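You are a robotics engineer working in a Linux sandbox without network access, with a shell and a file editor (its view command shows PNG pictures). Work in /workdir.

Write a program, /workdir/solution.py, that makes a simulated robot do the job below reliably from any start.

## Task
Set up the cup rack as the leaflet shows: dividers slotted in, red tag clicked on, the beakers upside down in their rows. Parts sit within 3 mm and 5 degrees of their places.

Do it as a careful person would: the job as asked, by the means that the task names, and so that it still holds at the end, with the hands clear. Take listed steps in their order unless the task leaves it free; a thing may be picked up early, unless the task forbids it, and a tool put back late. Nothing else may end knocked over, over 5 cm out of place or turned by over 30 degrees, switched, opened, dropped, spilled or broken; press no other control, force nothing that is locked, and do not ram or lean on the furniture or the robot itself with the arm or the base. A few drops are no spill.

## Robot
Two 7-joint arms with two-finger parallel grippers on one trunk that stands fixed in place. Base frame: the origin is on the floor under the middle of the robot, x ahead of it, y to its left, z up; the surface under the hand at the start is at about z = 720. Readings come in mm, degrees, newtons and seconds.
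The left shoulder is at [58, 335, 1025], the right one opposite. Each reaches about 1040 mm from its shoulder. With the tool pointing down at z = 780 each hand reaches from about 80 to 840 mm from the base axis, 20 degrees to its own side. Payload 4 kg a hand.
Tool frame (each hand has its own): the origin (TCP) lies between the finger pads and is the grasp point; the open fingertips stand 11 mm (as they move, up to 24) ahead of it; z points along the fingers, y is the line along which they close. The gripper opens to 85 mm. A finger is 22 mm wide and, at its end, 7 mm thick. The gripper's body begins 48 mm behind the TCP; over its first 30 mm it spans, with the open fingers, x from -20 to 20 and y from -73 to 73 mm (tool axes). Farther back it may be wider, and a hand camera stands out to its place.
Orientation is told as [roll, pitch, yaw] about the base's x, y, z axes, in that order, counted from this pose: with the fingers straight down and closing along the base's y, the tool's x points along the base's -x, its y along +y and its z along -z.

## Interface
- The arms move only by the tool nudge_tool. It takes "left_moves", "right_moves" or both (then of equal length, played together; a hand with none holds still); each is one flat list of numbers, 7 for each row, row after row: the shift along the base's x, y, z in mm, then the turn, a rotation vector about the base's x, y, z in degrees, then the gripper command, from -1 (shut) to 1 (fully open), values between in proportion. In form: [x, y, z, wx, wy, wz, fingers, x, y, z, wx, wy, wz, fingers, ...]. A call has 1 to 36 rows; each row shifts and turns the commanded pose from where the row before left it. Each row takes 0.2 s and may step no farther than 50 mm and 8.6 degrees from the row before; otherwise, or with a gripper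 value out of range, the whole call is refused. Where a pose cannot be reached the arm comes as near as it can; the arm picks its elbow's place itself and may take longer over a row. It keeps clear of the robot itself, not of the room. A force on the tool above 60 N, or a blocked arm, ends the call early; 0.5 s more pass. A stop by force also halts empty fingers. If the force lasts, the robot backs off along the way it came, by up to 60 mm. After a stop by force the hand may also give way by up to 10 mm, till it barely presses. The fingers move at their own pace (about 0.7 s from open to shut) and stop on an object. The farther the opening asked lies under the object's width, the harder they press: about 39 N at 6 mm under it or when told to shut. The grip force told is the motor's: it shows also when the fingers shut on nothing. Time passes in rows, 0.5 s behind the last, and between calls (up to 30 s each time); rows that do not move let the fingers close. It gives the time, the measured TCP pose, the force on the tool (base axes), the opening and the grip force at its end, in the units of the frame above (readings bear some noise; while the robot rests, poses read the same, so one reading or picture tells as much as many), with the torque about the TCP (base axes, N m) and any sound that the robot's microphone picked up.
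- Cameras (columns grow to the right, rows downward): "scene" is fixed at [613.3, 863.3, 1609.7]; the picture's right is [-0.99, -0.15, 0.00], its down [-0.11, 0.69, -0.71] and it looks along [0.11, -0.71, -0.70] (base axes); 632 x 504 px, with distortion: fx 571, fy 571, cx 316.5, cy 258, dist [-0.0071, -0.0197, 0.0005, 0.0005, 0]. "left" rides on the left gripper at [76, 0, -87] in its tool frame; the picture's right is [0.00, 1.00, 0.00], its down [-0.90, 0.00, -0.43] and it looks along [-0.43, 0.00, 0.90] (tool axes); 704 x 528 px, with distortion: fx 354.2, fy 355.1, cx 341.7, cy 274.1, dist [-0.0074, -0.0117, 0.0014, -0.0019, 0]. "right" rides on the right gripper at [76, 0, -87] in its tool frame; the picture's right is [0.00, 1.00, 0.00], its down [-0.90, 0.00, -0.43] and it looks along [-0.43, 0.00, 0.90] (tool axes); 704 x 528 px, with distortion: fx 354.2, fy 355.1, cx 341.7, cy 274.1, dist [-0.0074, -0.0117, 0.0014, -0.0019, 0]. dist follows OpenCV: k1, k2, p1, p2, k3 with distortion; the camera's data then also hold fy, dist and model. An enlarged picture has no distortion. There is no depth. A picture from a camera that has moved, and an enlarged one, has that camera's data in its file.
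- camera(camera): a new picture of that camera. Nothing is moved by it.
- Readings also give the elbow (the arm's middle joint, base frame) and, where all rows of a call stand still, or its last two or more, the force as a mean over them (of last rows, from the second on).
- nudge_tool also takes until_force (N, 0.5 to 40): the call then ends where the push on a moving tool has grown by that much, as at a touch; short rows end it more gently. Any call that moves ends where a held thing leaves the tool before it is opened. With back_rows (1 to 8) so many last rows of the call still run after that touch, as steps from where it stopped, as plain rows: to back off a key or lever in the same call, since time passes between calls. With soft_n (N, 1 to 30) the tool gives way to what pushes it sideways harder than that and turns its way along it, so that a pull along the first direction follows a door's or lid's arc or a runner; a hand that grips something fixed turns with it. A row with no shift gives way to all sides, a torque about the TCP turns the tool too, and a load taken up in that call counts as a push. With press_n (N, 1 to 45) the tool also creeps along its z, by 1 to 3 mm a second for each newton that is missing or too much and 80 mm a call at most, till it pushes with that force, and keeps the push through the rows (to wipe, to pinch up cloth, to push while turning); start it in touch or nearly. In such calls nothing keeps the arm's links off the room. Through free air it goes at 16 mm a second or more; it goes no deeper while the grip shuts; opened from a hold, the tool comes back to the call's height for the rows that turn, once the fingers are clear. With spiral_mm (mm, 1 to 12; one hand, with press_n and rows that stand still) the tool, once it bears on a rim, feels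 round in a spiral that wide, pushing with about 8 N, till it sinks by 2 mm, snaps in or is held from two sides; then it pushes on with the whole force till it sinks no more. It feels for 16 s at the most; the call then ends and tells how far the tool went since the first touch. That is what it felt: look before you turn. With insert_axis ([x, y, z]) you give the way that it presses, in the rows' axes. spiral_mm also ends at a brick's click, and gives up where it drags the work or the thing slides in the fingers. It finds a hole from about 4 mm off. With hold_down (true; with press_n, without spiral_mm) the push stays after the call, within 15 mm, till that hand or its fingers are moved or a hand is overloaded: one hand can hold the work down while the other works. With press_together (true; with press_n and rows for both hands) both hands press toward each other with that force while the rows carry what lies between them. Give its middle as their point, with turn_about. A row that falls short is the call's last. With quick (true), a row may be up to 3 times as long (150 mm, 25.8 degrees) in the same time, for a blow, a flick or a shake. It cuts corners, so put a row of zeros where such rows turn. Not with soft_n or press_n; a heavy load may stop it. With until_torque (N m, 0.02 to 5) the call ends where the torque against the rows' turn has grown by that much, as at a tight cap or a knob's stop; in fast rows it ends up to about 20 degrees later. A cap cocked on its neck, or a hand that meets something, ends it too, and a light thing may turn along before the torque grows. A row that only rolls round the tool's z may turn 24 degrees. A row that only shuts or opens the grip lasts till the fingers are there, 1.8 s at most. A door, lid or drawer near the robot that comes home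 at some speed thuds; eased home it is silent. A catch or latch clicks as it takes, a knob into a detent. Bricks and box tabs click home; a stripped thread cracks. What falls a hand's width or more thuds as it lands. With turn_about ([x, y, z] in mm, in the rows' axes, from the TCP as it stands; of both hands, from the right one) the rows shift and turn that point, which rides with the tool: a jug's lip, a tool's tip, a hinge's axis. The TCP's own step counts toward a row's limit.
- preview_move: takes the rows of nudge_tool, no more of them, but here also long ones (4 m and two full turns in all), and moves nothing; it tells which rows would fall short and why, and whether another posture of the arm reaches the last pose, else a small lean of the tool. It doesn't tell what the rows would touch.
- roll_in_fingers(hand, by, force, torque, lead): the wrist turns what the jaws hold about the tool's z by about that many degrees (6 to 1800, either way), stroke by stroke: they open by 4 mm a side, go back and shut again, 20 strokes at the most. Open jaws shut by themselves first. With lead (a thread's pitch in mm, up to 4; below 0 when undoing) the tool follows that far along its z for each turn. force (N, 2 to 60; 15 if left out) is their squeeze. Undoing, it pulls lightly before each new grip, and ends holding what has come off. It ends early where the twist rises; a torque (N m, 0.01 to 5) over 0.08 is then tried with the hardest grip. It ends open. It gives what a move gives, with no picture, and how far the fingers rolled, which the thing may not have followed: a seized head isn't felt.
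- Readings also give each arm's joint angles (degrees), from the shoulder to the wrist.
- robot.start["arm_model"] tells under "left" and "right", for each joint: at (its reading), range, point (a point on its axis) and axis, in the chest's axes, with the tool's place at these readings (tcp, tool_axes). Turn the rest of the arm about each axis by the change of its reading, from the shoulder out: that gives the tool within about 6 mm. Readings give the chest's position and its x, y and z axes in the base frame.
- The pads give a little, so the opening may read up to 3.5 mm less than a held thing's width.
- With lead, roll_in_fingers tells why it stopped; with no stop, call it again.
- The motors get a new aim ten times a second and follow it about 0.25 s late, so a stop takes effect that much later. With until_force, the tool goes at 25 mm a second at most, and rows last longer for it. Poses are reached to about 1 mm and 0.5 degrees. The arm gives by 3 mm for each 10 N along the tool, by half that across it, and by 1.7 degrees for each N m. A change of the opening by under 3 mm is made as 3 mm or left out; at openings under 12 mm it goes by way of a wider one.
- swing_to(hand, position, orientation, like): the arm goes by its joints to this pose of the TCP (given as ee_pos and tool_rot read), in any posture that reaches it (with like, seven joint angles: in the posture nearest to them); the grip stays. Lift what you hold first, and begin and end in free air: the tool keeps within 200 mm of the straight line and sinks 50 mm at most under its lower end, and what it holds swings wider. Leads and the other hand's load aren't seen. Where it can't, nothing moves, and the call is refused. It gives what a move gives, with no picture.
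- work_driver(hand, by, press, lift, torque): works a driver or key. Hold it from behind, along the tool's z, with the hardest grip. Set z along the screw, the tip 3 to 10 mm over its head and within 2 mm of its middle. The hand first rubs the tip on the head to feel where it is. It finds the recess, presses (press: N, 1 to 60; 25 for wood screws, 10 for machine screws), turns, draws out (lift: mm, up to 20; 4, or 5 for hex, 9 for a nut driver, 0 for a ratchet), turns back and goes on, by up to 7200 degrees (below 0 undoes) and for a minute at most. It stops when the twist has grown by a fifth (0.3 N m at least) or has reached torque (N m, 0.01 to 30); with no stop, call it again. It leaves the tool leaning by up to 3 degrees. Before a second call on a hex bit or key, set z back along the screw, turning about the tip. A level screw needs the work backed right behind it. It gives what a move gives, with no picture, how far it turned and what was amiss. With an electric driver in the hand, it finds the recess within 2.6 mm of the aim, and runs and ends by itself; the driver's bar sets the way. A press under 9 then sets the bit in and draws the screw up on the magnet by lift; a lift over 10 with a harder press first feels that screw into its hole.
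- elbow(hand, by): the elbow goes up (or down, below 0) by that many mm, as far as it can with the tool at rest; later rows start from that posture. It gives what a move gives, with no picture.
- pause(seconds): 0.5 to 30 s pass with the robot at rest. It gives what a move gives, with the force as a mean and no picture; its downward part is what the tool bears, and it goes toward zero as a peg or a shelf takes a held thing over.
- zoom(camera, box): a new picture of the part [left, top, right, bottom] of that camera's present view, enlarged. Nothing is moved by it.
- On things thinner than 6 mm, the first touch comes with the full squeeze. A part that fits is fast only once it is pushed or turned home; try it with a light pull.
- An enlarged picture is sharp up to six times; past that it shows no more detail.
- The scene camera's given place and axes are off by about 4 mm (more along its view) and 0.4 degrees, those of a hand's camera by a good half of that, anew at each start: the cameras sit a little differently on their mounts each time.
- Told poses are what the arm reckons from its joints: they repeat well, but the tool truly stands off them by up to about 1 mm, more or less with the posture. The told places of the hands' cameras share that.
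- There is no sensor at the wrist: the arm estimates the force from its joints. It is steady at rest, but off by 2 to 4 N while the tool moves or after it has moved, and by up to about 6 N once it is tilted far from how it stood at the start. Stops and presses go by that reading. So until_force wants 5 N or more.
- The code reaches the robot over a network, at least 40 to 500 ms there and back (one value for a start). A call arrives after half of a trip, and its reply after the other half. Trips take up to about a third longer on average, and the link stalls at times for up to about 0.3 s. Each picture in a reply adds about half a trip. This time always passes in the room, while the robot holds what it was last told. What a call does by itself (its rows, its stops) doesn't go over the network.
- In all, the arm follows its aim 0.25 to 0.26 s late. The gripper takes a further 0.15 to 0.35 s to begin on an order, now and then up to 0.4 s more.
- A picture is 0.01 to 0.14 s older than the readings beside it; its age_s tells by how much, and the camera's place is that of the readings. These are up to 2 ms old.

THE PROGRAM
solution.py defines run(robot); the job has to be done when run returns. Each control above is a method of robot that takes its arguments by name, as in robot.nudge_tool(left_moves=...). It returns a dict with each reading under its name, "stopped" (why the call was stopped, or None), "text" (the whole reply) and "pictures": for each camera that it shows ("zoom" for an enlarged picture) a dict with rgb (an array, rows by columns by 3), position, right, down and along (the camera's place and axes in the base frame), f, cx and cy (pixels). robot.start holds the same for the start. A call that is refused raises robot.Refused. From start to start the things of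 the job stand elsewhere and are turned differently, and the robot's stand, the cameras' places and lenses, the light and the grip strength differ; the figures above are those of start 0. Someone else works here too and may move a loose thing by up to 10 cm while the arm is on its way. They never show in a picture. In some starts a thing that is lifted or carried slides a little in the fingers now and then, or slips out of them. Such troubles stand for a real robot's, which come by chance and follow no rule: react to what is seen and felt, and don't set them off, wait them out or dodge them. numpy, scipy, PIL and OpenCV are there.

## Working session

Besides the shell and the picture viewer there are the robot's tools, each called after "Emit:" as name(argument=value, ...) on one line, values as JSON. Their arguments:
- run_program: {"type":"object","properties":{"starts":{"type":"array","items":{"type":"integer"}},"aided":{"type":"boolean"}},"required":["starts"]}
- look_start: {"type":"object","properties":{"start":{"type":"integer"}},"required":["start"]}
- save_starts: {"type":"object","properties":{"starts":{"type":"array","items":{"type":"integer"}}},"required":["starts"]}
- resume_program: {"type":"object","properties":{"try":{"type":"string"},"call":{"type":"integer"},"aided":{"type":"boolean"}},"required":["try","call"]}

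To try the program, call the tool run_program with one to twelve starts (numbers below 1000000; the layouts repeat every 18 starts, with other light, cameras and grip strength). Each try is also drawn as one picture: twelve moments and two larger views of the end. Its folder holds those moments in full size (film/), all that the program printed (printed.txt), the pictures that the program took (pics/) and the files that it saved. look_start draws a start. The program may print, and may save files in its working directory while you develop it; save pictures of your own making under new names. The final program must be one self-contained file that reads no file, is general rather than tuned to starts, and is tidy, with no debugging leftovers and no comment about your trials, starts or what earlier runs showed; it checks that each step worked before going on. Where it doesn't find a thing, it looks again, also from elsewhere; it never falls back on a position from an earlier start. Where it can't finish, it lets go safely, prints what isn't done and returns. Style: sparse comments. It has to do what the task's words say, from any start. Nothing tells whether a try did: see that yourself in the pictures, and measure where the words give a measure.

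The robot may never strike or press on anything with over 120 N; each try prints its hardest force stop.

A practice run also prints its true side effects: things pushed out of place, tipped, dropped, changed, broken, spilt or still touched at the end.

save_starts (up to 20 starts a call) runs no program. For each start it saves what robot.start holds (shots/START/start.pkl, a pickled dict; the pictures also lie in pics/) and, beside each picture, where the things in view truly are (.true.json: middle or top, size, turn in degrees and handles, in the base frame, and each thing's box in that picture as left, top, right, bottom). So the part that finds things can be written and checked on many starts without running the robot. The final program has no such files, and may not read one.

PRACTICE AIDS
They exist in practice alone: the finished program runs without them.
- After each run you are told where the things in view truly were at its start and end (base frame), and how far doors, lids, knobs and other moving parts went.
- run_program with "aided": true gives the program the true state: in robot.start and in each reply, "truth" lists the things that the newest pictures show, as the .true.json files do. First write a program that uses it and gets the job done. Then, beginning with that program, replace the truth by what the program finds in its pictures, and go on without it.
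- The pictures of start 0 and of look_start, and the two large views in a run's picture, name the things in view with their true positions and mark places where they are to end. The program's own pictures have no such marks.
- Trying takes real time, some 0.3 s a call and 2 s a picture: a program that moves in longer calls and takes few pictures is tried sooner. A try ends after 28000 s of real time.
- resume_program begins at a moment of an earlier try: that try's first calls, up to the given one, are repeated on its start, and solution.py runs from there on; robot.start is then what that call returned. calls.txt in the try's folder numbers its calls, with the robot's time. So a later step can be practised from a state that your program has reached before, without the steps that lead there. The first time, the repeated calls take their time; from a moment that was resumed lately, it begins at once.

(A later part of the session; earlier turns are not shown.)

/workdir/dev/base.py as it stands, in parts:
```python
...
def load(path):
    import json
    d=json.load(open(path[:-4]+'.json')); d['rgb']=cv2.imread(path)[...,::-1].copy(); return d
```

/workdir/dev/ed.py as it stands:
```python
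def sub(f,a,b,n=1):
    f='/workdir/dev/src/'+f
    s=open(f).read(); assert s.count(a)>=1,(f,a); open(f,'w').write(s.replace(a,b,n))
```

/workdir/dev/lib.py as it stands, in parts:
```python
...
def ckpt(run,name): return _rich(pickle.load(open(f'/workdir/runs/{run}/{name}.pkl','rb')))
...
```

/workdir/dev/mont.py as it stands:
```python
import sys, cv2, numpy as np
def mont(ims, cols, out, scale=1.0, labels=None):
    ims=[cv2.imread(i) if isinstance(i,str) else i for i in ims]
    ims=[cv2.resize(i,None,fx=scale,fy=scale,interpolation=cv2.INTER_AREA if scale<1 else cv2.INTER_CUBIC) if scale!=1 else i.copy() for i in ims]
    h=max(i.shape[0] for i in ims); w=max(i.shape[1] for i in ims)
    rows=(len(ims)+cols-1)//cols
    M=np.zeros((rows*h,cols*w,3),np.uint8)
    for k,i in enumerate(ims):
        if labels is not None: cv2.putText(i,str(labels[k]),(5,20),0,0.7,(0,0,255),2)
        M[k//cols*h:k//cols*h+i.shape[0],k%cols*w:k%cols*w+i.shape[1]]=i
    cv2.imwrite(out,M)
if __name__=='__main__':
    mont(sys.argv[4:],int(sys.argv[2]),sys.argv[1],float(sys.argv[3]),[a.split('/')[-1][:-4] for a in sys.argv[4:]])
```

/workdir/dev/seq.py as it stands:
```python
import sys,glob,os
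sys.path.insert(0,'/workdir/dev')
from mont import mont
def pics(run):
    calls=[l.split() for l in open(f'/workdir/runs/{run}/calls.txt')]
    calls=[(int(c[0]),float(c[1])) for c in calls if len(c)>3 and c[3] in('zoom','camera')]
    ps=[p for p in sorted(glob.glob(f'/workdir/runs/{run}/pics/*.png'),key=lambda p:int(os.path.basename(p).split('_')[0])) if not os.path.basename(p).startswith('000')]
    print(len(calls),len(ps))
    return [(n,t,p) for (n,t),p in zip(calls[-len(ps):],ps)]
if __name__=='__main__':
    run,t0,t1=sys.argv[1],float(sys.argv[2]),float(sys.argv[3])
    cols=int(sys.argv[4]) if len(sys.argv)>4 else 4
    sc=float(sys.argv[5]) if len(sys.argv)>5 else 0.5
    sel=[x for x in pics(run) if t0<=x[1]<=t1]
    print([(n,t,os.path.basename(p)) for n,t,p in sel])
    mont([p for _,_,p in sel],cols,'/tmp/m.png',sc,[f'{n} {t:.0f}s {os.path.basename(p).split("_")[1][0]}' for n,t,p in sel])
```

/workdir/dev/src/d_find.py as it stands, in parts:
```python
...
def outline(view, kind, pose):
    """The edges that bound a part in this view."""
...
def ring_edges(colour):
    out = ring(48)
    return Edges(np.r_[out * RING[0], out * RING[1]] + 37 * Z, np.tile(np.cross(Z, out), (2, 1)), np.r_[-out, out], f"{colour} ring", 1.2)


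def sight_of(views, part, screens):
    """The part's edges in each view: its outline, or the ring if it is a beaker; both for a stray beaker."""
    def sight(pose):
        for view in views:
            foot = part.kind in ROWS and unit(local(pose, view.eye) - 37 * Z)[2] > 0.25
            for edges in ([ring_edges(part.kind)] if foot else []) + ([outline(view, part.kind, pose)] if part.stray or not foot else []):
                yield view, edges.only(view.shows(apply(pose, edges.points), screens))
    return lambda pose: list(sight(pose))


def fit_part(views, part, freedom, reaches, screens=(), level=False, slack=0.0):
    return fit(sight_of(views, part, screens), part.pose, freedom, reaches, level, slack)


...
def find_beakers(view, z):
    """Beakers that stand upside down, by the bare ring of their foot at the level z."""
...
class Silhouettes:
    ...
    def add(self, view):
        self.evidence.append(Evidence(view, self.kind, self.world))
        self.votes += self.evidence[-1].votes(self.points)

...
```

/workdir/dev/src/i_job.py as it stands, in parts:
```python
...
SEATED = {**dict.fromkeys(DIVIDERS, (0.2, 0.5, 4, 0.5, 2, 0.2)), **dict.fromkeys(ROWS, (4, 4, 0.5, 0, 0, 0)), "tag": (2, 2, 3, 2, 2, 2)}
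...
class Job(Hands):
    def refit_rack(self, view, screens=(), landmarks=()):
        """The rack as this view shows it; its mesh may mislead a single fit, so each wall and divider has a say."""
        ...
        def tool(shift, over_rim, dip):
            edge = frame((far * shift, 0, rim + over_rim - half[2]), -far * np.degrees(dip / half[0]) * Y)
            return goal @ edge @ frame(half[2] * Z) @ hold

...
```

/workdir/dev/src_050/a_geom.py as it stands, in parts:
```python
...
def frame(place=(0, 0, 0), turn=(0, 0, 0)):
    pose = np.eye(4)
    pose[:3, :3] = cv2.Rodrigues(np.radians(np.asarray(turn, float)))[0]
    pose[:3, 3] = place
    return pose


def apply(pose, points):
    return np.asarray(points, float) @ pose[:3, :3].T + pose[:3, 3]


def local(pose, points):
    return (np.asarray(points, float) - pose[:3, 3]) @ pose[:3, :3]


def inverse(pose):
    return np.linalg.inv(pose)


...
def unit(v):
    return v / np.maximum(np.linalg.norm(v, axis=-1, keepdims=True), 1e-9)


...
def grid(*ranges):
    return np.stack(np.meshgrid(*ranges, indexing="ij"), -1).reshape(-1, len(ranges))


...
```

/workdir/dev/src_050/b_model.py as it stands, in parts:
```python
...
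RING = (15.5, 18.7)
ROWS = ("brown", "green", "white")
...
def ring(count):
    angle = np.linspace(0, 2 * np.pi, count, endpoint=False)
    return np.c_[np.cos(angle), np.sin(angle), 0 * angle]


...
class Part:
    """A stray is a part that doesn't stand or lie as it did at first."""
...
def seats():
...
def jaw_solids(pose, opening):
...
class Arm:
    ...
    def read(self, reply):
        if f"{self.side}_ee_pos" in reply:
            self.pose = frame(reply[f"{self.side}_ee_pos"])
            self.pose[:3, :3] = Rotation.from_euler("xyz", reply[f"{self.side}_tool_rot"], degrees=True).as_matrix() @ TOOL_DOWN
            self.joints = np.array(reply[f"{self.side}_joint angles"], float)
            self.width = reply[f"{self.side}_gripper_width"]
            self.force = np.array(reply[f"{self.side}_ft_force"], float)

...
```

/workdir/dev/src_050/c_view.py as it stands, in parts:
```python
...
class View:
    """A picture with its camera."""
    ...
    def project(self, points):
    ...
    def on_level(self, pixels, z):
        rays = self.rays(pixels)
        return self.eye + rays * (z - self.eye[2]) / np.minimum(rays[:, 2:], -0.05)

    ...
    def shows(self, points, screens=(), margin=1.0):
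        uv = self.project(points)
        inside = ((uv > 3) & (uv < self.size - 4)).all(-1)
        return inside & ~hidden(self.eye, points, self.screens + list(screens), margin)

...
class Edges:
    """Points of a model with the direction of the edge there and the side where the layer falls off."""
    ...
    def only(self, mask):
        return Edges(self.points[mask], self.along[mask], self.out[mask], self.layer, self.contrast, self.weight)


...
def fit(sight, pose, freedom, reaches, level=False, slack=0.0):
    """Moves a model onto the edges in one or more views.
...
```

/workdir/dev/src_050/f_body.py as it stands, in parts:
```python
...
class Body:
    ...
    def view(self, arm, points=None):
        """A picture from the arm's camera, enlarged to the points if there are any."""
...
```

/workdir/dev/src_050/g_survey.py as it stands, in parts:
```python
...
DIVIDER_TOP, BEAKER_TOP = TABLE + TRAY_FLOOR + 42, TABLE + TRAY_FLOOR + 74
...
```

View /tmp/a.png

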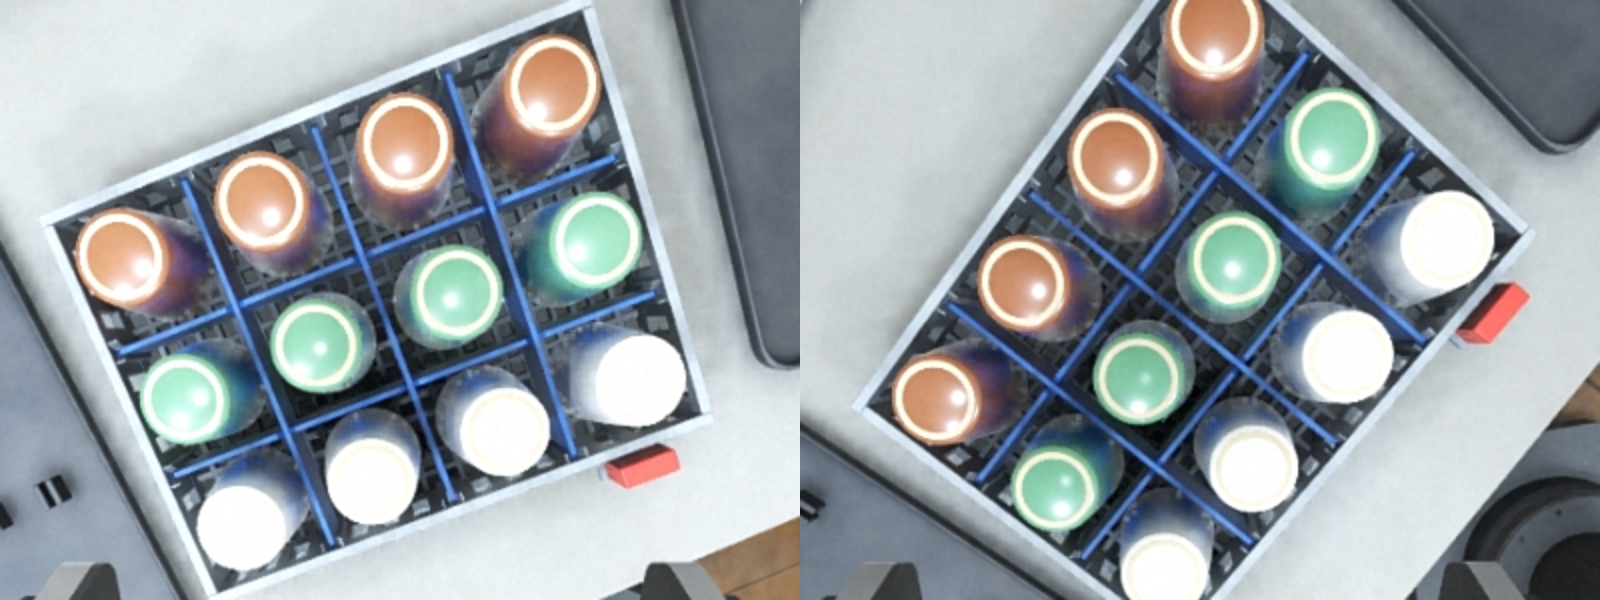

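```bash
cd /workdir && cat dev/lib.py; cat dev/x_dbg.py | head -80; ls runs | wc -l
```

```text
import glob,json,pickle,sys,os,time
for f in sorted(glob.glob('/workdir/dev/src/*.py')): exec(compile(open(f).read(),f,'exec'))
sys.path.insert(0,'/workdir/dev')
from mont import mont
from base import load
def yaw(P): return round(float(heading(P[:3,0])),2)
def draw(view,items,im=None,s=1):
    if im is None:
        im=np.ascontiguousarray(view.rgb[...,::-1]).astype(np.uint8)
        if s!=1: im=cv2.resize(im,None,fx=s,fy=s,interpolation=cv2.INTER_CUBIC)
    for pts,c in items:
        for u,v in (view.project(pts)+0.5)*s-0.5:
            if abs(u)<5000 and abs(v)<5000: cv2.circle(im,(int(u*16),int(v*16)),10,c,-1,cv2.LINE_AA,4)
    return im
def part_pts(view,p):
    e=ring_edges(p.kind) if p.kind in ROWS else outline(view,p.kind,p.pose)
    return apply(p.pose,e.points)
def offline(path, joints=None):
    d=pickle.load(open(path,'rb'))
    class R:
        start=d['start']
        class Refused(Exception): pass
    b=(globals().get('Job') or Survey)(R)
    w=b.world
    w.rack,w.tray=d['rack'],d['tray']; w.loose=[Part(k,p) for k,p in d['loose']]; w.room=ConvexHull(d['room'])
    for a,q in zip(b.arms,joints or d['joints']): setq(a,q)
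    return b
def setq(a,q):
    a.joints=np.array(q,float); a.pose=a.aim=a.chain(a.joints[None])[0][0]
def why(b,ways):
    for arm in b.arms:
        own=[w for w in ways if w.arm is arm and in_reach(arm,w.poses)]
        if not own: continue
        tried,tr,reached=led(arm,own)
        o=b.other(arm)
        c,near,beads=track_costs(b.world,arm,tr,o.beads(o.joints))
        for k,w in enumerate(tried):
            print(arm.side,w.poses[0][:3,3].round(),k%2,'reach',reached[k],'cost %.1f'%c[k],'near %.0f'%near[k],'slack %.0f'%arm.slack(tr[k]).min(),'room %.0f'%(-b.world.outside(beads[k])+15-BEAD_RADII).min(),'trunk %.0f'%(TRUNK[0].distance(beads[k])-BEAD_RADII).min(),'step %.0f'%abs(np.diff(tr[k],axis=0)).max(),tr[k,-1].round())
exec(open('/workdir/dev/x_dbg.py').read().split('def checkpoint')[0])
def state(run,i=-1):
    return _rich(pickle.load(open(sorted(glob.glob(f'/workdir/runs/{run}/state_*.pkl'))[i],'rb')))
def desc(w):
    e=lambda p: Rotation.from_matrix(p[:3,:3]@np.diag([1.,-1,-1])).as_euler('ZYX',degrees=True)[:2].round()
    return w and f"{w.arm.side[0]} c{w.cost:.1f} {e(w.poses[1])}->{e(w.poses[-1])} at {w.poses[-1][:3,3].round()}{' SWING' if w.posture is not None else ''}"
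log=print
import re
def joints_at(job,run,call):
    for l in open(f'/workdir/runs/{run}/log.txt'):
        if l.startswith('  #') and 'q [' in l:
            if int(l[3:].split()[0])>call: break
            setq(job.arms['right' in l[:30]],[float(x) for x in re.search(r'q \[(.*?)\]',l).group(1).split()])
def views_of(run, job=None):
    """views by call number"""
    calls=[l.split() for l in open(f'/workdir/runs/{run}/calls.txt')]
    calls=[(int(c[0]),c[3]) for c in calls if len(c)>3 and c[3] in('zoom','camera')]
    pics=[p for p in sorted(glob.glob(f'/workdir/runs/{run}/pics/*.png')) if not os.path.basename(p).startswith('000')]
    calls=calls[-len(pics):]
    return {n:p for (n,_),p in zip(calls,pics)}
def try_study(job,kind,place,views,out=None):
    it=iter(views); job.close_look=lambda *a: next(it,None)
    p=job.study(kind,np.array(place,float)); print('  =>',p and (p.kind,show(p.pose),p.stray))
    if out and p:
        fs=[]
        for i,v in enumerate(views):
            cv2.imwrite(f'/tmp/s{i}.png',draw(v,[(apply(p.pose,outline(v,p.kind,p.pose).points),(0,255,255))])); fs.append(f'/tmp/s{i}.png')
        os.system(f'python3 /workdir/dev/mont.py {out} {min(len(fs),3)} 0.8 '+' '.join(fs))
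    return p
def ckpt(run,name): return _rich(pickle.load(open(f'/workdir/runs/{run}/{name}.pkl','rb')))
def true_view(job,path):
    """a saved picture with the camera error and jaws of the arm that took it"""
    pic=load(path); v=View(pic); log_=open(os.path.dirname(path)+'/../calls.txt').read()
    best=None
    for arm in job.arms:
        lens=frame(arm.lens.eye); lens[:3,:3]=arm.lens.axes
        cam=frame(v.eye); cam[:3,:3]=v.axes
        tool=cam@inverse(lens)
        if best is None or SIDE_OF.get(path)==arm.side: best=(arm,tool)
    arm,tool=best
    return View(pic,tool[:3,:3]@arm.camera_error,jaw_solids(tool,85) if 'zoom' not in path else [])
SIDE_OF={}
def run_views(run,job,ns):
    V=views_of(run); side={}; last='left'
    for l in open(f'/workdir/runs/{run}/log.txt'):
        if l.startswith('  #'): side[int(l[3:].split()[0])+1]=l.split()[3]
    for n in ns: SIDE_OF[V[n]]=side.get(n,'left')
    return [true_view(job,V[n]) for n in ns]

import pickle as _pk, copy as _cp
def _plain(o):
    if isinstance(o, (list, tuple)): return type(o)(map(_plain, o))
    if isinstance(o, dict): return {k: _plain(v) for k, v in o.items()}
    if isinstance(o, ConvexHull): return {'__hull': o.points}
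    if type(o).__name__ in ('Part', 'Seat', 'Solid', 'World', 'Arm', 'View', 'Job'):
        return {'__c': type(o).__name__, 'd': {k: _plain(v) for k, v in o.__dict__.items() if k not in ('robot', 'rgb', 'layers')}}
    return o
def _rich(o):
    if isinstance(o, (list, tuple)): return type(o)(map(_rich, o))
    if isinstance(o, dict):
        if '__hull' in o: return ConvexHull(o['__hull'])
        if '__c' in o:
            x = object.__new__(globals()[o['__c']]); x.__dict__.update(_rich(o['d'])); return x
        return {k: _rich(v) for k, v in o.items()}
    return o
def checkpoint(job, name='state'):
    d = _plain(job); load = d['d']['load']
    d['d']['load'] = load and dict(arm=job.arms.index(load.arm), part=_plain(load.part), hold=load.hold.__dict__, origin=load.origin, path=load.path)
    d['d']['troubled'] = name != 'state'
    _pk.dump(d, open(f'{name}_{job.calls:03d}.pkl', 'wb')); log(f'CHECKPOINT {job.calls}')
_fit, _fits = fit, [0]
def fit(sight, pose, freedom, reaches, level=False, slack=0.0):
    out, share = _fit(sight, pose, freedom, reaches, level, slack)
    if _fits[0]: return out, share
    for view, edges in sight(out):
        if getattr(view, 'n', None) is None or not len(edges.points): continue
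        if not hasattr(view, 'im'): view.im = np.ascontiguousarray(view.rgb[..., ::-1]).astype(np.uint8)
        for u, v in view.project(apply(out, edges.points)):
            cv2.circle(view.im, (int(u * 16), int(v * 16)), 9, (0, 255, 255) if edges.layer != 'log' else (0, 0, 255), -1, cv2.LINE_AA, 4)
        cv2.imwrite(f'fit_{view.n:03d}.jpg', view.im, [cv2.IMWRITE_JPEG_QUALITY, 92])
    return out, share
_afar = fit_from_afar
def fit_from_afar(fit_from, pose, spread, enough):
    _fits[0] += 1
    out = _afar(fit_from, pose, spread, enough)
    _fits[0] -= 1
    fit_from(out[0])
    return out
def begin(robot):
    if globals().get('STATE'):
        import base64
        job = _rich(_pk.loads(base64.b64decode(STATE))); job.robot = robot
        for a in job.arms:
            a.read(robot.start); a.__dict__.setdefault('drift', np.zeros(3)); a.__dict__.setdefault('calibrated', bool(a.camera_error.any()))
            if apart(a.aim, a.pose)[0] > 8: a.aim, a.opening = a.pose, a.width
        if job.load:
            l = job.load; job.load = Load(job.arms[l['arm']], l['part'], Hold(**l['hold']), l['origin'], l['path'])
        if getattr(job, 'troubled', False): globals()['RECOVER'] = True
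        job.calls = 0; job.__dict__.setdefault('breakage', False); job.__dict__.setdefault('last', {k: v[-1] for k, v in job.hints.items() if v}); job.__dict__.setdefault('stands', [p.place for p in job.world.loose if not p.stray])
        return job
    return Job(robot)
_refit = Job.refit_rack
def refit_rack(self, view, screens=(), landmarks=()):
    _fits[0] += 1
    pose = _refit(self, view, screens, landmarks)
    _fits[0] -= 1
    if pose is not None: fit_rack(view, pose, [p.solid() for p in self.world.loose + self.world.seated()] + list(screens))
    return pose
Job.refit_rack = refit_rack

def audit(job):
    """true errors, in aided runs"""
    w = job.world
    if "truth" not in job.robot.start or globals().get("UNTIL"): return
    view = job.look_down(w.rack[:3, 3] + 60 * Z)
    arm = min(job.arms, key=lambda a: np.linalg.norm(apply(a.pose, CAMERA) - view.eye))
    rack = job.refit_rack(view)
    truth = {}
    for x in (-70, 70):
        pts = apply(w.rack, grid((x - 50, x + 50), (-90, 90), [80]))
        px = view.project(pts)
        r = job.call("zoom", camera=arm.side, box=[int(v) for v in np.r_[np.maximum(px.min(0), 0), np.minimum(px.max(0), view.size - 1)]])
        t = r.get("truth") or []
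        for k in (t.get("things", []) if isinstance(t, dict) else t): truth[tuple(k["centre"])] = k
    div = [np.array(c) for c, k in truth.items() if "divider" in k["name"]]
    if len(div) == 5:
        true = frame((*np.mean(div, 0)[:2], TABLE), heading(w.rack[:3, 0]) * Z)
        out = []
169
```

```bash
cd /workdir && cat > /tmp/t3.py <<'EOF'
exec(open('/workdir/dev/lib.py').read())
log=lambda *a,**k:None
seen=set()
for run in sorted(glob.glob('runs/0[2-5]*_start*')):
    st=run.split('start')[1]
    if st in seen: continue
    ps=[p for p in sorted(glob.glob(run+'/pics/*_right.png')+glob.glob(run+'/pics/*_left.png')) if not os.path.basename(p).startswith('000')]
    if not ps: continue
    v=View(load(ps[0])); f=find_beakers(v,BEAKER_TOP)
    if len(f)<6: continue
    seen.add(st)
    w=[p for p in f if p.kind=='white']
    out=[]
    for p in w:
        e=ring(48)
        rb=np.median(v.read('b',v.project(apply(p.pose,17.1*e+37*Z)))); ib=np.median(v.read('b',v.project(apply(p.pose,12*e+37*Z))))
        c=np.median(v.read('white ring',v.project(apply(p.pose,17.1*e+37*Z)))-v.read('white ring',v.project(apply(p.pose,13*e+37*Z))))
        out.append(f'{rb:.0f}/{ib:.0f}/{c:.0f}')
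    print(run[5:],os.path.basename(ps[0]),len(f),len(w),' '.join(out))
EOF
timeout 550 python3 /tmp/t3.py
```

```text
020_start12 004_right.png 12 4 155/203/34 187/233/27 201/245/24 144/196/39
020_start13 004_right.png 12 4 189/225/21 163/200/26 146/188/32 165/204/30
020_start14 003_right.png 11 3 160/198/30 177/218/27 152/196/36
020_start15 003_right.png 12 4 159/200/31 168/212/30 118/166/43 170/217/30
020_start16 003_right.png 12 4 112/156/39 124/166/39 145/189/32 114/160/43
020_start17 004_right.png 11 3 193/234/23 178/216/25 146/189/33
020_start18 004_right.png 12 4 159/199/28 160/198/28 153/190/28 128/175/38
020_start19 004_right.png 12 4 179/221/26 166/211/30 154/198/32 147/193/35
020_start22 004_right.png 12 4 188/227/25 189/227/24 177/217/26 144/186/33
020_start25 003_right.png 12 4 191/230/22 209/246/21 214/252/21 158/204/32
020_start8 004_right.png 12 4 158/187/22 158/191/22 153/183/22 118/154/32
020_start9 004_right.png 11 3 150/195/35 157/203/33 121/168/43
021_start27 004_right.png 12 4 170/212/24 192/228/23 201/241/21 164/207/31
021_start32 004_right.png 12 4 158/212/36 206/251/37 164/214/33 150/204/39
022_start20 004_right.png 12 4 199/237/24 195/234/25 193/232/26 163/206/34
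022_start21 003_right.png 12 4 117/157/38 130/174/34 137/178/33 111/154/43
022_start31 004_right.png 11 3 175/222/29 151/199/34 137/189/40
022_start33 004_right.png 12 4 160/195/30 168/205/30 117/160/42 170/212/30
024_start0 004_right.png 12 4 207/241/23 207/241/22 201/236/22 164/208/32
024_start1 004_right.png 11 3 204/244/29 211/249/29 172/219/32
024_start2 004_right.png 11 3 130/174/34 155/197/29 134/181/38
024_start3 004_right.png 11 3 143/193/36 180/226/28 137/190/40
024_start4 004_right.png 12 4 199/242/31 195/238/28 199/238/25 167/211/33
024_start5 004_right.png 12 4 149/193/33 160/207/30 158/201/30 151/194/35
024_start6 004_right.png 12 4 137/186/36 175/221/30 183/231/27 150/198/38
024_start7 004_right.png 12 4 187/225/24 197/234/23 191/229/23 152/198/34
028_start41 004_right.png 11 3 153/194/30 159/202/28 154/198/32
028_start42 004_right.png 12 4 198/239/25 191/239/26 180/226/27 165/214/33
028_start44 004_right.png 12 4 129/163/30 113/151/37 152/189/27 133/170/34
028_start45 004_right.png 11 3 185/225/26 202/248/32 146/192/34
028_start46 004_right.png 11 3 162/199/28 181/221/23 148/188/32
028_start51 004_right.png 12 4 114/144/29 122/152/27 80/113/39 124/155/28
029_start100 003_right.png 12 5 172/209/27 152/191/29 192/229/23 115/124/2 165/206/33
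029_start101 003_right.png 9 1 180/224/34
029_start102 004_right.png 11 3 181/222/27 178/222/27 147/195/36
029_start103 004_right.png 11 3 207/243/24 198/234/25 180/221/28
029_start104 004_right.png 11 3 226/254/12 232/254/10 196/236/25
029_start105 004_right.png 12 4 206/250/29 222/254/28 160/212/36 222/254/26
029_start106 003_right.png 11 3 148/193/33 206/247/22 150/196/37
029_start107 003_right.png 12 4 163/207/29 169/211/28 129/174/35 148/192/36
029_start108 003_right.png 12 4 147/189/32 139/185/33 110/155/34 124/170/39
032_start109 004_right.png 12 4 173/214/26 166/210/28 162/205/30 140/185/36
032_start110 004_right.png 11 3 156/202/33 191/237/26 155/205/37
032_start111 004_right.png 12 4 165/202/25 177/212/23 179/216/23 136/176/33
032_start112 004_right.png 12 4 164/201/28 161/200/27 153/192/28 133/177/36
032_start113 004_right.png 12 4 180/223/27 177/223/29 177/223/29 130/180/39
033_start114 004_right.png 12 4 192/230/24 205/243/22 209/245/23 173/217/31
033_start115 004_right.png 12 4 154/191/25 174/207/25 177/215/24 127/172/40
033_start116 004_right.png 11 3 142/184/33 194/234/23 168/209/32
033_start117 003_right.png 12 4 138/176/30 124/160/32 154/192/27 119/157/37
034_start118 003_right.png 11 3 150/195/33 168/214/30 131/180/40
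034_start119 003_right.png 12 4 147/188/32 128/108/31 167/211/28 133/176/38
034_start120 004_right.png 12 4 189/234/29 185/235/31 173/223/34 160/209/38
034_start121 004_right.png 12 4 188/231/25 197/238/23 183/225/22 178/223/29
035_start300 004_right.png 11 3 132/171/31 185/220/21 160/198/29
035_start301 004_right.png 11 3 161/198/24 145/184/29 136/178/33
035_start302 003_right.png 12 4 163/204/29 152/188/28 183/223/24 159/203/32
035_start303 003_right.png 12 4 156/199/33 166/209/30 118/163/39 168/218/31
035_start304 004_right.png 11 3 132/173/33 150/191/29 121/163/38
035_start305 004_right.png 12 4 164/207/30 183/229/28 133/175/35 159/204/34
041_start400 004_right.png 12 4 189/223/18 183/215/20 178/209/20 153/190/27
041_start401 004_right.png 12 4 199/238/23 193/231/24 183/225/26 163/207/31
041_start402 004_right.png 12 4 159/202/30 176/217/27 178/221/27 137/184/37
041_start403 003_right.png 11 3 207/242/22 217/252/21 174/215/29
041_start404 004_right.png 12 4 159/193/26 161/198/26 159/196/27 124/162/34
046_start405 003_right.png 12 4 166/207/28 187/231/25 151/194/29 153/198/34
046_start406 004_right.png 11 3 119/163/35 156/196/29 131/172/37
046_start407 003_right.png 10 3 189/233/27 206/249/22 174/223/32
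046_start411 004_right.png 12 4 180/216/26 188/228/25 134/182/37 193/235/25
046_start421 004_right.png 12 4 192/233/21 209/247/23 213/251/23 161/206/31
047_start408 004_right.png 12 4 170/206/25 178/216/24 181/221/24 160/201/29
047_start409 004_right.png 11 3 195/230/23 191/226/23 167/206/30
047_start410 003_right.png 12 4 138/186/38 165/214/32 170/216/30 139/187/39
050_start412 003_right.png 12 4 104/142/34 144/183/29 171/207/25 136/178/36
050_start413 003_right.png 12 4 156/199/32 138/182/31 174/218/29 151/197/37
050_start414 004_right.png 12 4 167/215/31 166/220/31 152/201/34 151/200/38
051_start415 004_right.png 12 4 249/255/5 240/254/10 231/254/12 216/253/21
051_start416 004_right.png 12 4 195/235/24 188/231/27 187/228/26 146/193/37
```

```bash
cd /workdir && python3 dev/mont.py /tmp/m.png 2 0.9 runs/051_start415/pics/515_left.png runs/051_start415/pics/516_zoom.png runs/051_start415/pics/004_right.png runs/051_start415/pics/493_left.png; grep -n "ring_edges\|RING\b" dev/src/*.py
```

```text
dev/src/b_model.py:11:RING = (15.5, 18.7)
dev/src/d_find.py:111:def ring_edges(colour):
dev/src/d_find.py:113:    return Edges(np.r_[out * RING[0], out * RING[1]] + 37 * Z, np.tile(np.cross(Z, out), (2, 1)), np.r_[-out, out], f"{colour} ring", 1.2)
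dev/src/d_find.py:121:            for edges in ([ring_edges(part.kind)] if foot else []) + ([outline(view, part.kind, pose)] if part.stray or not foot else []):
dev/src/e_plan.py:36:        rings = [(ring_edges(s.kind), s.seen) for s in self.seats if s.seen is not None and close_to(apply(self.rack, s.seen), standing, 6)]
dev/src/i_job.py:556:                if view.shows(apply(self.world.rack @ seat.pose, ring_edges(seat.kind).points)).mean() > 0.5:
```

View /tmp/m.png

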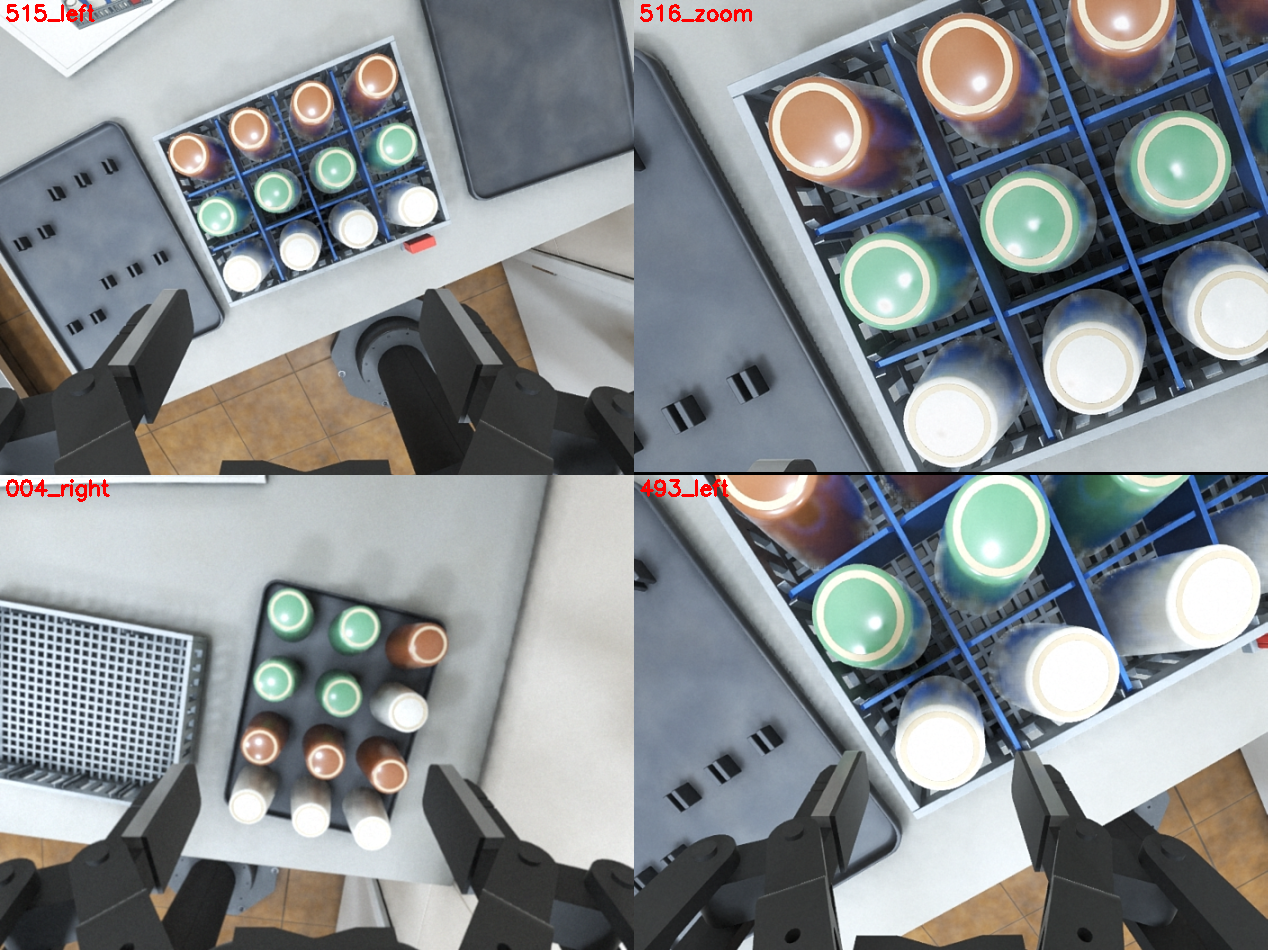

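```bash
cd /workdir && cat > /tmp/t4.py <<'EOF'
exec(open('/workdir/dev/lib.py').read())
d='runs/051_start415/pics/'
a=View(load(d+'515_left.png'))
for z in ('516_zoom','517_zoom'):
    b=View(load(d+z+'.png'))
    px=grid(np.arange(20,b.size[0]-20,8),np.arange(20,b.size[1]-20,8))
    pts=b.on_level(px,790)
    la,lb=a.read('light',a.project(pts)),b.read('light',px)
    print(z,b.size,[ (k,round(float(np.median(lb[abs(la-k)<8])))) for k in (60,100,140,180,220,250)], a.rgb.mean(), b.rgb.mean())
for p in sorted(glob.glob(d+'4[3-9]*.png')+glob.glob(d+'5*.png')):
    v=View(load(p)); print(os.path.basename(p), round(float(v.rgb.mean())), round(float((v.rgb.min(2)>250).mean()*100),1))
EOF
python3 /tmp/t4.py; python3 dev/mont.py /tmp/m.png 4 0.5 runs/051_start415/pics/4[5-7]*.png
```

```text
516_zoom [704 525] [(60, 52), (100, 90), (140, 130), (180, 167), (220, 211), (250, 243)] 134.71524 129.84036
517_zoom [704 525] [(60, 56), (100, 97), (140, 139), (180, 175), (220, 217), (250, 253)] 134.71524 134.71878
431_right.png 117 2.3
439_right.png 106 0.0
442_left.png 149 3.6
444_left.png 161 13.6
447_right.png 134 0.2
449_zoom.png 138 4.0
451_zoom.png 164 5.9
453_zoom.png 139 4.7
455_zoom.png 134 2.7
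459_right.png 129 1.3
461_zoom.png 127 0.6
463_zoom.png 127 0.0
465_zoom.png 133 3.2
467_zoom.png 145 1.9
469_zoom.png 174 1.4
471_left.png 134 2.0
474_zoom.png 140 4.4
476_zoom.png 152 6.8
479_left.png 134 4.6
486_left.png 121 1.6
493_left.png 136 4.8
495_right.png 108 0.0
503_right.png 107 1.6
510_right.png 111 1.2
513_left.png 139 4.8
515_left.png 135 1.2
516_zoom.png 130 0.2
517_zoom.png 135 2.3
```

View /tmp/m.png

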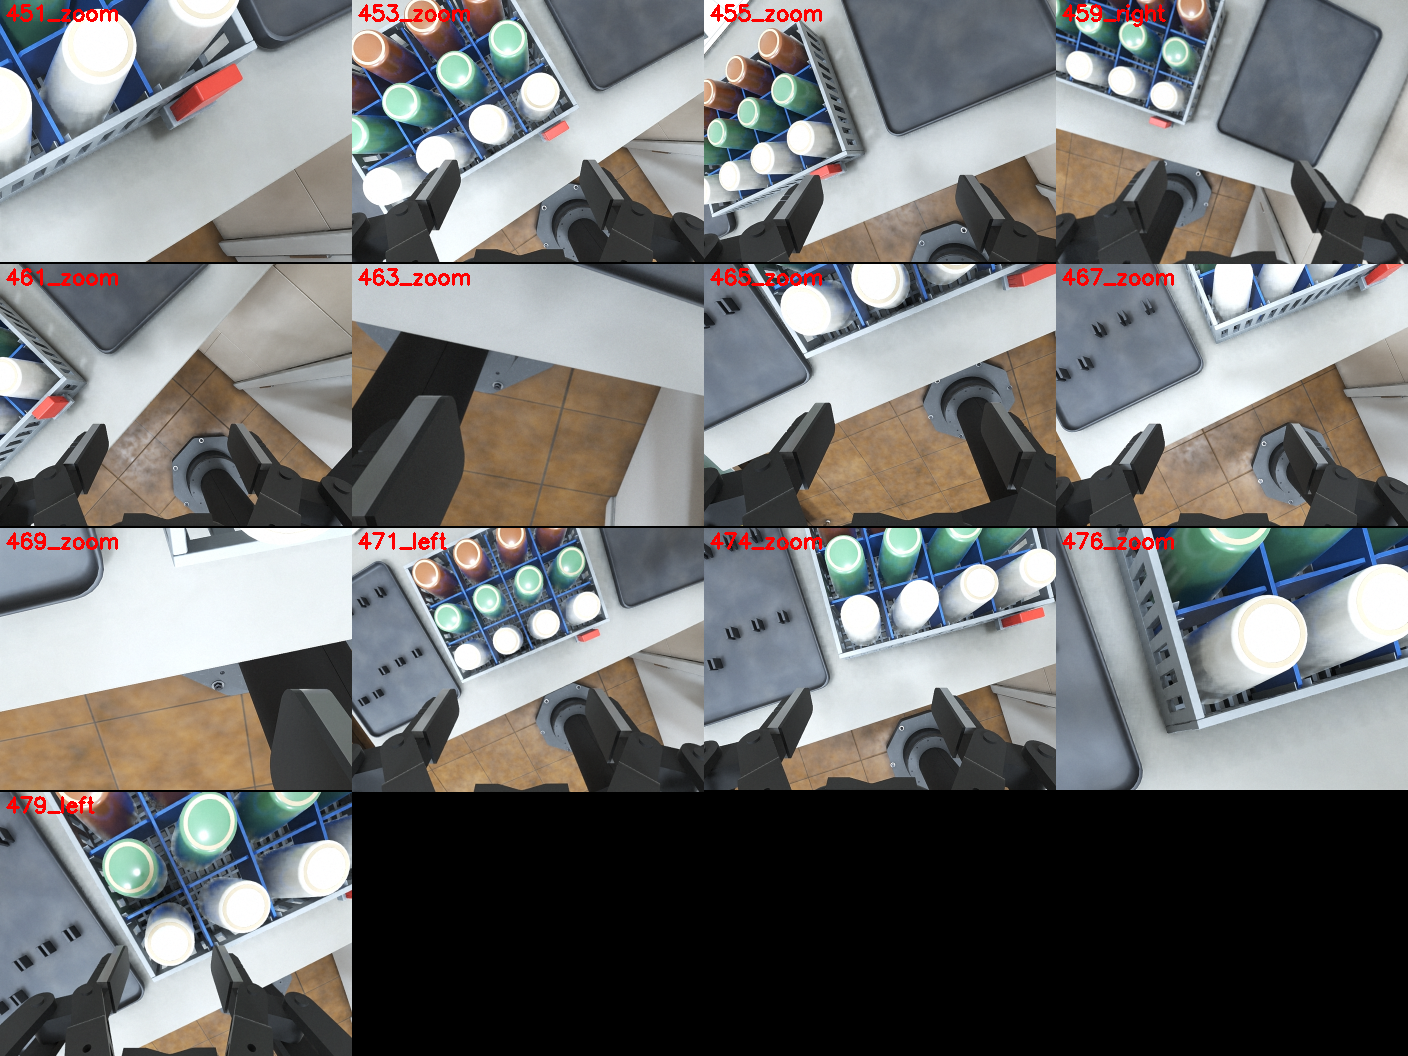

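```bash
cd /workdir && cat > /tmp/t5.py <<'EOF'
exec(open('/workdir/dev/lib.py').read())
log=lambda *a,**k:None
from seq import pics
run='051_start415'
job=ckpt(run,'state_391')
P={n:p for n,t,p in pics(run)}
def tv(n,arm):
    pic=load(P[n]); v0=View(pic)
    lens=frame(arm.lens.eye); lens[:3,:3]=arm.lens.axes; cam=frame(v0.eye); cam[:3,:3]=v0.axes; tool=cam@inverse(lens)
    return View(pic,tool[:3,:3]@arm.camera_error,jaw_solids(tool,85))
for n,a in ((394,0),(396,0),(461,0),(463,0),(428,0),(442,0),(409,1),(391,1)):
    v=tv(n,job.arms[a]); rack=job.refit_rack(v)
    if rack is None: print(n,'no rack'); continue
    print(n,P[n][-14:])
    for s in job.world.seats[-4:]:
        part=Part('white',rack@s.pose); out=ring(48)
        if v.shows(apply(part.pose,out*22+37*Z)).mean()<0.6: continue
        b=np.median(v.read('b',v.project(apply(part.pose,out*17.1+37*Z))))
        p,sh=fit_part([v],part,SEATED['white'],(6,4,2)); line=f'  b={b:.0f} ring {(inverse(part.pose)@p)[:3,3].round(1)} {sh:.2f}'
        for R,lay in ((21.8,'light'),(22.3,'light'),(22.3,'log')):
            e=Edges(out*R+36.5*Z,np.cross(Z,out),out,lay,2.0 if lay=='light' else 1.0)
            p,sh=fit(lambda at:[(v,e.only(v.shows(apply(at,e.points))))],part.pose,SEATED['white'],(6,4,2))
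            line+=f' | {(inverse(part.pose)@p)[:3,3].round(1)} {sh:.2f}'
        print(line)
EOF
python3 /tmp/t5.py
```

```text
105 105
394 s/442_left.png
  b=254 ring [-2. -1.  0.] 0.18 | [ 0.9  1.  -0.1] 0.92 | [ 1.4  1.  -0.2] 0.77 | [ 0.9  0.6 -0.2] 0.92
  b=246 ring [0.3 0.1 0. ] 0.54 | [ 0.4  0.1 -0.1] 0.94 | [ 0.8  0.3 -0.2] 0.81 | [ 0.7  0.1 -0.1] 0.81
  b=241 ring [0.3 0.  0. ] 0.62 | [-0.1  0.1 -0.1] 0.94 | [-0.4  0.2 -0.2] 0.90 | [-0.2 -0.1 -0.2] 0.96
  b=254 ring [ 2.2 -2.   0. ] 0.15 | [-0.8  0.3 -0.1] 0.92 | [-1.2 -0.  -0.2] 0.90 | [-0.9  0.2 -0.2] 0.92
396 s/444_left.png
  b=254 ring [-1.5 -1.4  0. ] 0.20 | [ 1.1  1.1 -0.1] 0.81 | [ 1.4  0.8 -0.2] 0.79 | [ 1.4  0.8 -0.1] 0.79
  b=254 ring [-2.7 -2.1  0. ] 0.12 | [ 0.4  0.3 -0. ] 0.90 | [ 0.9  0.5 -0.1] 0.81 | [ 0.7  0.5 -0.1] 0.83
  b=254 ring [ 0.2 -3.3  0. ] 0.14 | [-0.3  0.3  0. ] 0.92 | [-0.6 -0.1 -0.2] 0.94 | [-0.5  0.1 -0.1] 0.90
  b=255 ring [ 1.8 -2.2  0. ] 0.15 | [-1.   0.5  0. ] 0.79 | [-1.5  0.4 -0.1] 0.79 | [-1.2  0.3 -0.1] 0.75
461 s/513_left.png
  b=239 ring [-0.1  0.2 -0.1] 0.69 | [ 0.2  0.2 -0.2] 0.96 | [ 1.1  0.5 -0.1] 0.65 | [ 0.7  0.1 -0.1] 0.73
  b=231 ring [ 0.1 -0.1 -0. ] 0.62 | [ 0.1 -0.1 -0.2] 0.98 | [ 0.8 -0.1 -0.1] 0.75 | [ 0.2 -0.3 -0.2] 0.92
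  b=241 ring [ 0.2 -0.   0. ] 0.61 | [-0.2  0.  -0.2] 0.98 | [-0.8  0.2 -0.1] 0.90 | [-0.3 -0.1 -0.3] 0.94
  b=242 ring [-0.2 -0.7  0.1] 0.80 | [-0.8 -0.5 -0.3] 0.96 | [-1.7 -0.3 -0.1] 0.71 | [-1.3 -0.3 -0.1] 0.88
463 s/515_left.png
  b=241 ring [-0.   0.2 -0.1] 0.64 | [ 0.2  0.2 -0.2] 0.98 | [ 1.3  0.6 -0.1] 0.58 | [ 0.8 -0.  -0.1] 0.77
  b=222 ring [ 0.2 -0.2 -0.1] 0.62 | [ 0.3  0.1 -0.2] 0.96 | [ 1.   0.6 -0.1] 0.67 | [ 0.7  0.3 -0.1] 0.83
  b=216 ring [ 0.1 -0.1 -0.1] 0.69 | [ 0.   0.1 -0.2] 0.96 | [-0.5  0.7 -0.1] 0.60 | [-0.1 -0.4 -0.2] 0.92
  b=236 ring [-0.2 -0.7 -0. ] 0.74 | [-0.7 -0.5 -0.3] 0.98 | [-1.4 -0.8 -0.1] 0.75 | [-1.1 -0.6 -0.2] 0.88
428 s/479_left.png
  b=234 ring [0.6 1.1 0.5] 0.86 | [ 0.7  1.3 -0.6] 0.94 | [ 1.5  1.9 -0.2] 0.69 | [ 0.9  2.  -0.2] 0.67
  b=228 ring [ 0.5 -0.   0.5] 0.79 | [ 0.   0.  -0.5] 0.98 | [-0.8  0.1 -0.3] 0.69 | [-0.7  0.1 -0.2] 0.65
  b=228 ring [ 0.7 -0.   0.5] 0.88 | [ 0.2  0.1 -0.7] 0.96 | [-1.2  0.1 -0.2] 0.58 | [ 0.4 -0.4 -0.2] 0.65
442 s/493_left.png
  b=232 ring [0.1 0.4 0.6] 0.82 | [ 0.3  0.6 -0.5] 0.94 | [ 1.1  0.7 -0.2] 0.69 | [ 0.6  1.4 -0.2] 0.67
  b=230 ring [0.6 0.1 0.5] 0.79 | [ 0.2  0.1 -0.6] 0.98 | [-0.8  0.4 -0.2] 0.75 | [-0.6  0.4 -0.2] 0.75
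  b=232 ring [0.8 0.  0.4] 0.86 | [ 0.2  0.1 -0.7] 0.94 | [-1.2  0.4 -0.2] 0.65 | [-1.1  0.3 -0.2] 0.69
409 /459_right.png
  b=244 ring [ 0.7 -0.2  0.1] 0.78 | [ 1.8 -0.3 -0.4] 0.96 | [ 2.9 -0.4 -0.1] 0.56 | [ 2.7 -0.2 -0.1] 0.58
  b=239 ring [ 0.3 -0.3  0.1] 0.77 | [ 1.1 -0.3 -0.4] 0.96 | [ 2.2 -0.1 -0.1] 0.60 | [ 1.8 -0.2 -0.1] 0.60
  b=238 ring [-0.4 -0.3  0.1] 0.79 | [-0.  -0.3 -0.4] 0.96 | [ 1.1 -0.4 -0.1] 0.54 | [-0.9 -0.5 -0.1] 0.67
391 /439_right.png
  b=209 ring [-0.2 -0.4  0.2] 0.88 | [ 0.1 -0.3 -0.3] 0.94 | [-0.4 -0.4 -0.1] 0.67 | [-0.2 -0.5 -0.1] 0.69
  b=203 ring [-0.2 -0.3  0.3] 0.82 | [ 0.1 -0.1 -0.7] 0.98 | [ 1.2  0.2 -0.2] 0.67 | [ 0.9  0.3 -0.3] 0.67
  b=162 ring [-0.4 -0.2  0.2] 1.00 | [-0.6  0.1 -0.6] 0.96 | [-1.   1.1 -0.2] 0.65 | [-1.   0.9 -0.2] 0.69
```

```bash
cd /workdir && python3 - <<'EOF'
exec(open('dev/ed.py').read())
sub('b_model.py','RING = (15.5, 18.7)\n','RING, BRINK = (15.5, 18.7), 21.4\n')
sub('d_find.py','''def sight_of(views, part, screens):
    """The part's edges in each view: its outline, or the ring if it is a beaker; both for a stray beaker."""
''','''def foot_edges(view, colour, pose):
    """The ring of a beaker's foot or, where that is lost in the glare, its brink."""
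    out = ring(48)
    if colour == "white" and np.median(view.read("b", view.project(apply(pose, out * np.mean(RING) + 37 * Z)))) > 240:
        return Edges(out * BRINK + 37 * Z, np.cross(Z, out), out, "light", 2.0)
    return ring_edges(colour)


def sight_of(views, part, screens):
    """The part's edges in each view: its outline, or the foot if it is a beaker; both for a stray beaker."""
''')
sub('d_find.py','''            foot = part.kind in ROWS and unit(local(pose, view.eye) - 37 * Z)[2] > 0.25
            for edges in ([ring_edges(part.kind)] if foot else []) + ([outline(view, part.kind, pose)] if part.stray or not foot else []):
''','''            from_above = part.kind in ROWS and unit(local(pose, view.eye) - 37 * Z)[2] > 0.25
            foot = [foot_edges(view, part.kind, pose)] if from_above else []
            for edges in foot + ([outline(view, part.kind, pose)] if part.stray or not foot else []):
''')
EOF
python3 /tmp/t5.py | cut -c1-45; sed -n 25,45p dev/src/e_plan.py
```

```text
105 105
394 s/442_left.png
  b=254 ring [1.1 1.2 0.2] 0.92 | [ 0.9  1.  
  b=246 ring [0.4 0.2 0.2] 0.94 | [ 0.4  0.1 
  b=241 ring [-0.1  0.2  0.2] 0.92 | [-0.1  0
  b=254 ring [-0.9  0.6  0.2] 0.90 | [-0.8  0
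396 s/444_left.png
  b=254 ring [1.1 1.4 0.2] 0.75 | [ 1.1  1.1 
  b=254 ring [0.2 0.4 0.2] 0.77 | [ 0.4  0.3 
  b=254 ring [-0.   0.4  0.2] 0.79 | [-0.3  0
  b=255 ring [-0.8  0.7  0.1] 0.75 | [-1.   0
461 s/513_left.png
  b=239 ring [-0.1  0.2 -0.1] 0.69 | [ 0.2  0
  b=231 ring [ 0.1 -0.1 -0. ] 0.62 | [ 0.1 -0
  b=241 ring [-0.2  0.3  0.2] 0.96 | [-0.2  0
  b=242 ring [-1.1 -0.3  0.2] 0.98 | [-0.8 -0
463 s/515_left.png
  b=241 ring [ 0.4  0.4 -0. ] 0.98 | [ 0.2  0
  b=222 ring [ 0.2 -0.2 -0.1] 0.62 | [ 0.3  0
  b=216 ring [ 0.1 -0.1 -0.1] 0.69 | [ 0.   0
  b=236 ring [-0.2 -0.7 -0. ] 0.74 | [-0.7 -0
428 s/479_left.png
  b=234 ring [0.6 1.1 0.5] 0.86 | [ 0.7  1.3 
  b=228 ring [ 0.5 -0.   0.5] 0.79 | [ 0.   0
  b=228 ring [ 0.7 -0.   0.5] 0.88 | [ 0.2  0
442 s/493_left.png
  b=232 ring [0.1 0.4 0.6] 0.82 | [ 0.3  0.6 
  b=230 ring [0.6 0.1 0.5] 0.79 | [ 0.2  0.1 
  b=232 ring [0.8 0.  0.4] 0.86 | [ 0.2  0.1 
409 /459_right.png
  b=244 ring [ 2.3 -0.3 -0.1] 0.94 | [ 1.8 -0
  b=239 ring [ 0.3 -0.3  0.1] 0.77 | [ 1.1 -0
  b=238 ring [-0.4 -0.3  0.1] 0.79 | [-0.  -0
391 /439_right.png
  b=209 ring [-0.2 -0.4  0.2] 0.88 | [ 0.1 -0
  b=203 ring [-0.2 -0.3  0.3] 0.82 | [ 0.1 -0
  b=162 ring [-0.4 -0.2  0.2] 1.00 | [-0.6  0
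        self.room = ConvexHull(np.vstack([self.room.points[self.room.vertices], circles(places, 125)]))

    def outside(self, points):
        return (points[..., :2] @ self.room.equations[:, :2].T + self.room.equations[:, 2]).max(-1)

    def seated(self):
        return [Part(s.kind, self.rack @ s.pose) for s in self.seats if s.filled]

    def landmarks(self):
        """In the rack's frame, the rings of the beakers that still stand where they were measured."""
        standing = [p.place for p in self.loose + self.seated()]
        rings = [(ring_edges(s.kind), s.seen) for s in self.seats if s.seen is not None and close_to(apply(self.rack, s.seen), standing, 6)]
        return [replace(edges, points=edges.points + place, weight=0.5) for edges, place in rings]

    def parts(self, without=None):
        return [p.solid() for p in self.loose + self.seated() if p is not without]

    def solids(self, without=None):
        solids = [block(np.eye(4), (-2000, 2000), (-2000, 2000), (0, TABLE))] + self.clips + self.parts(without)
        solids += [s for tray in self.trays.values() for s in tray_solids(tray)]
        return solids + ([] if self.rack is None else rack_solids(self.rack))
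```

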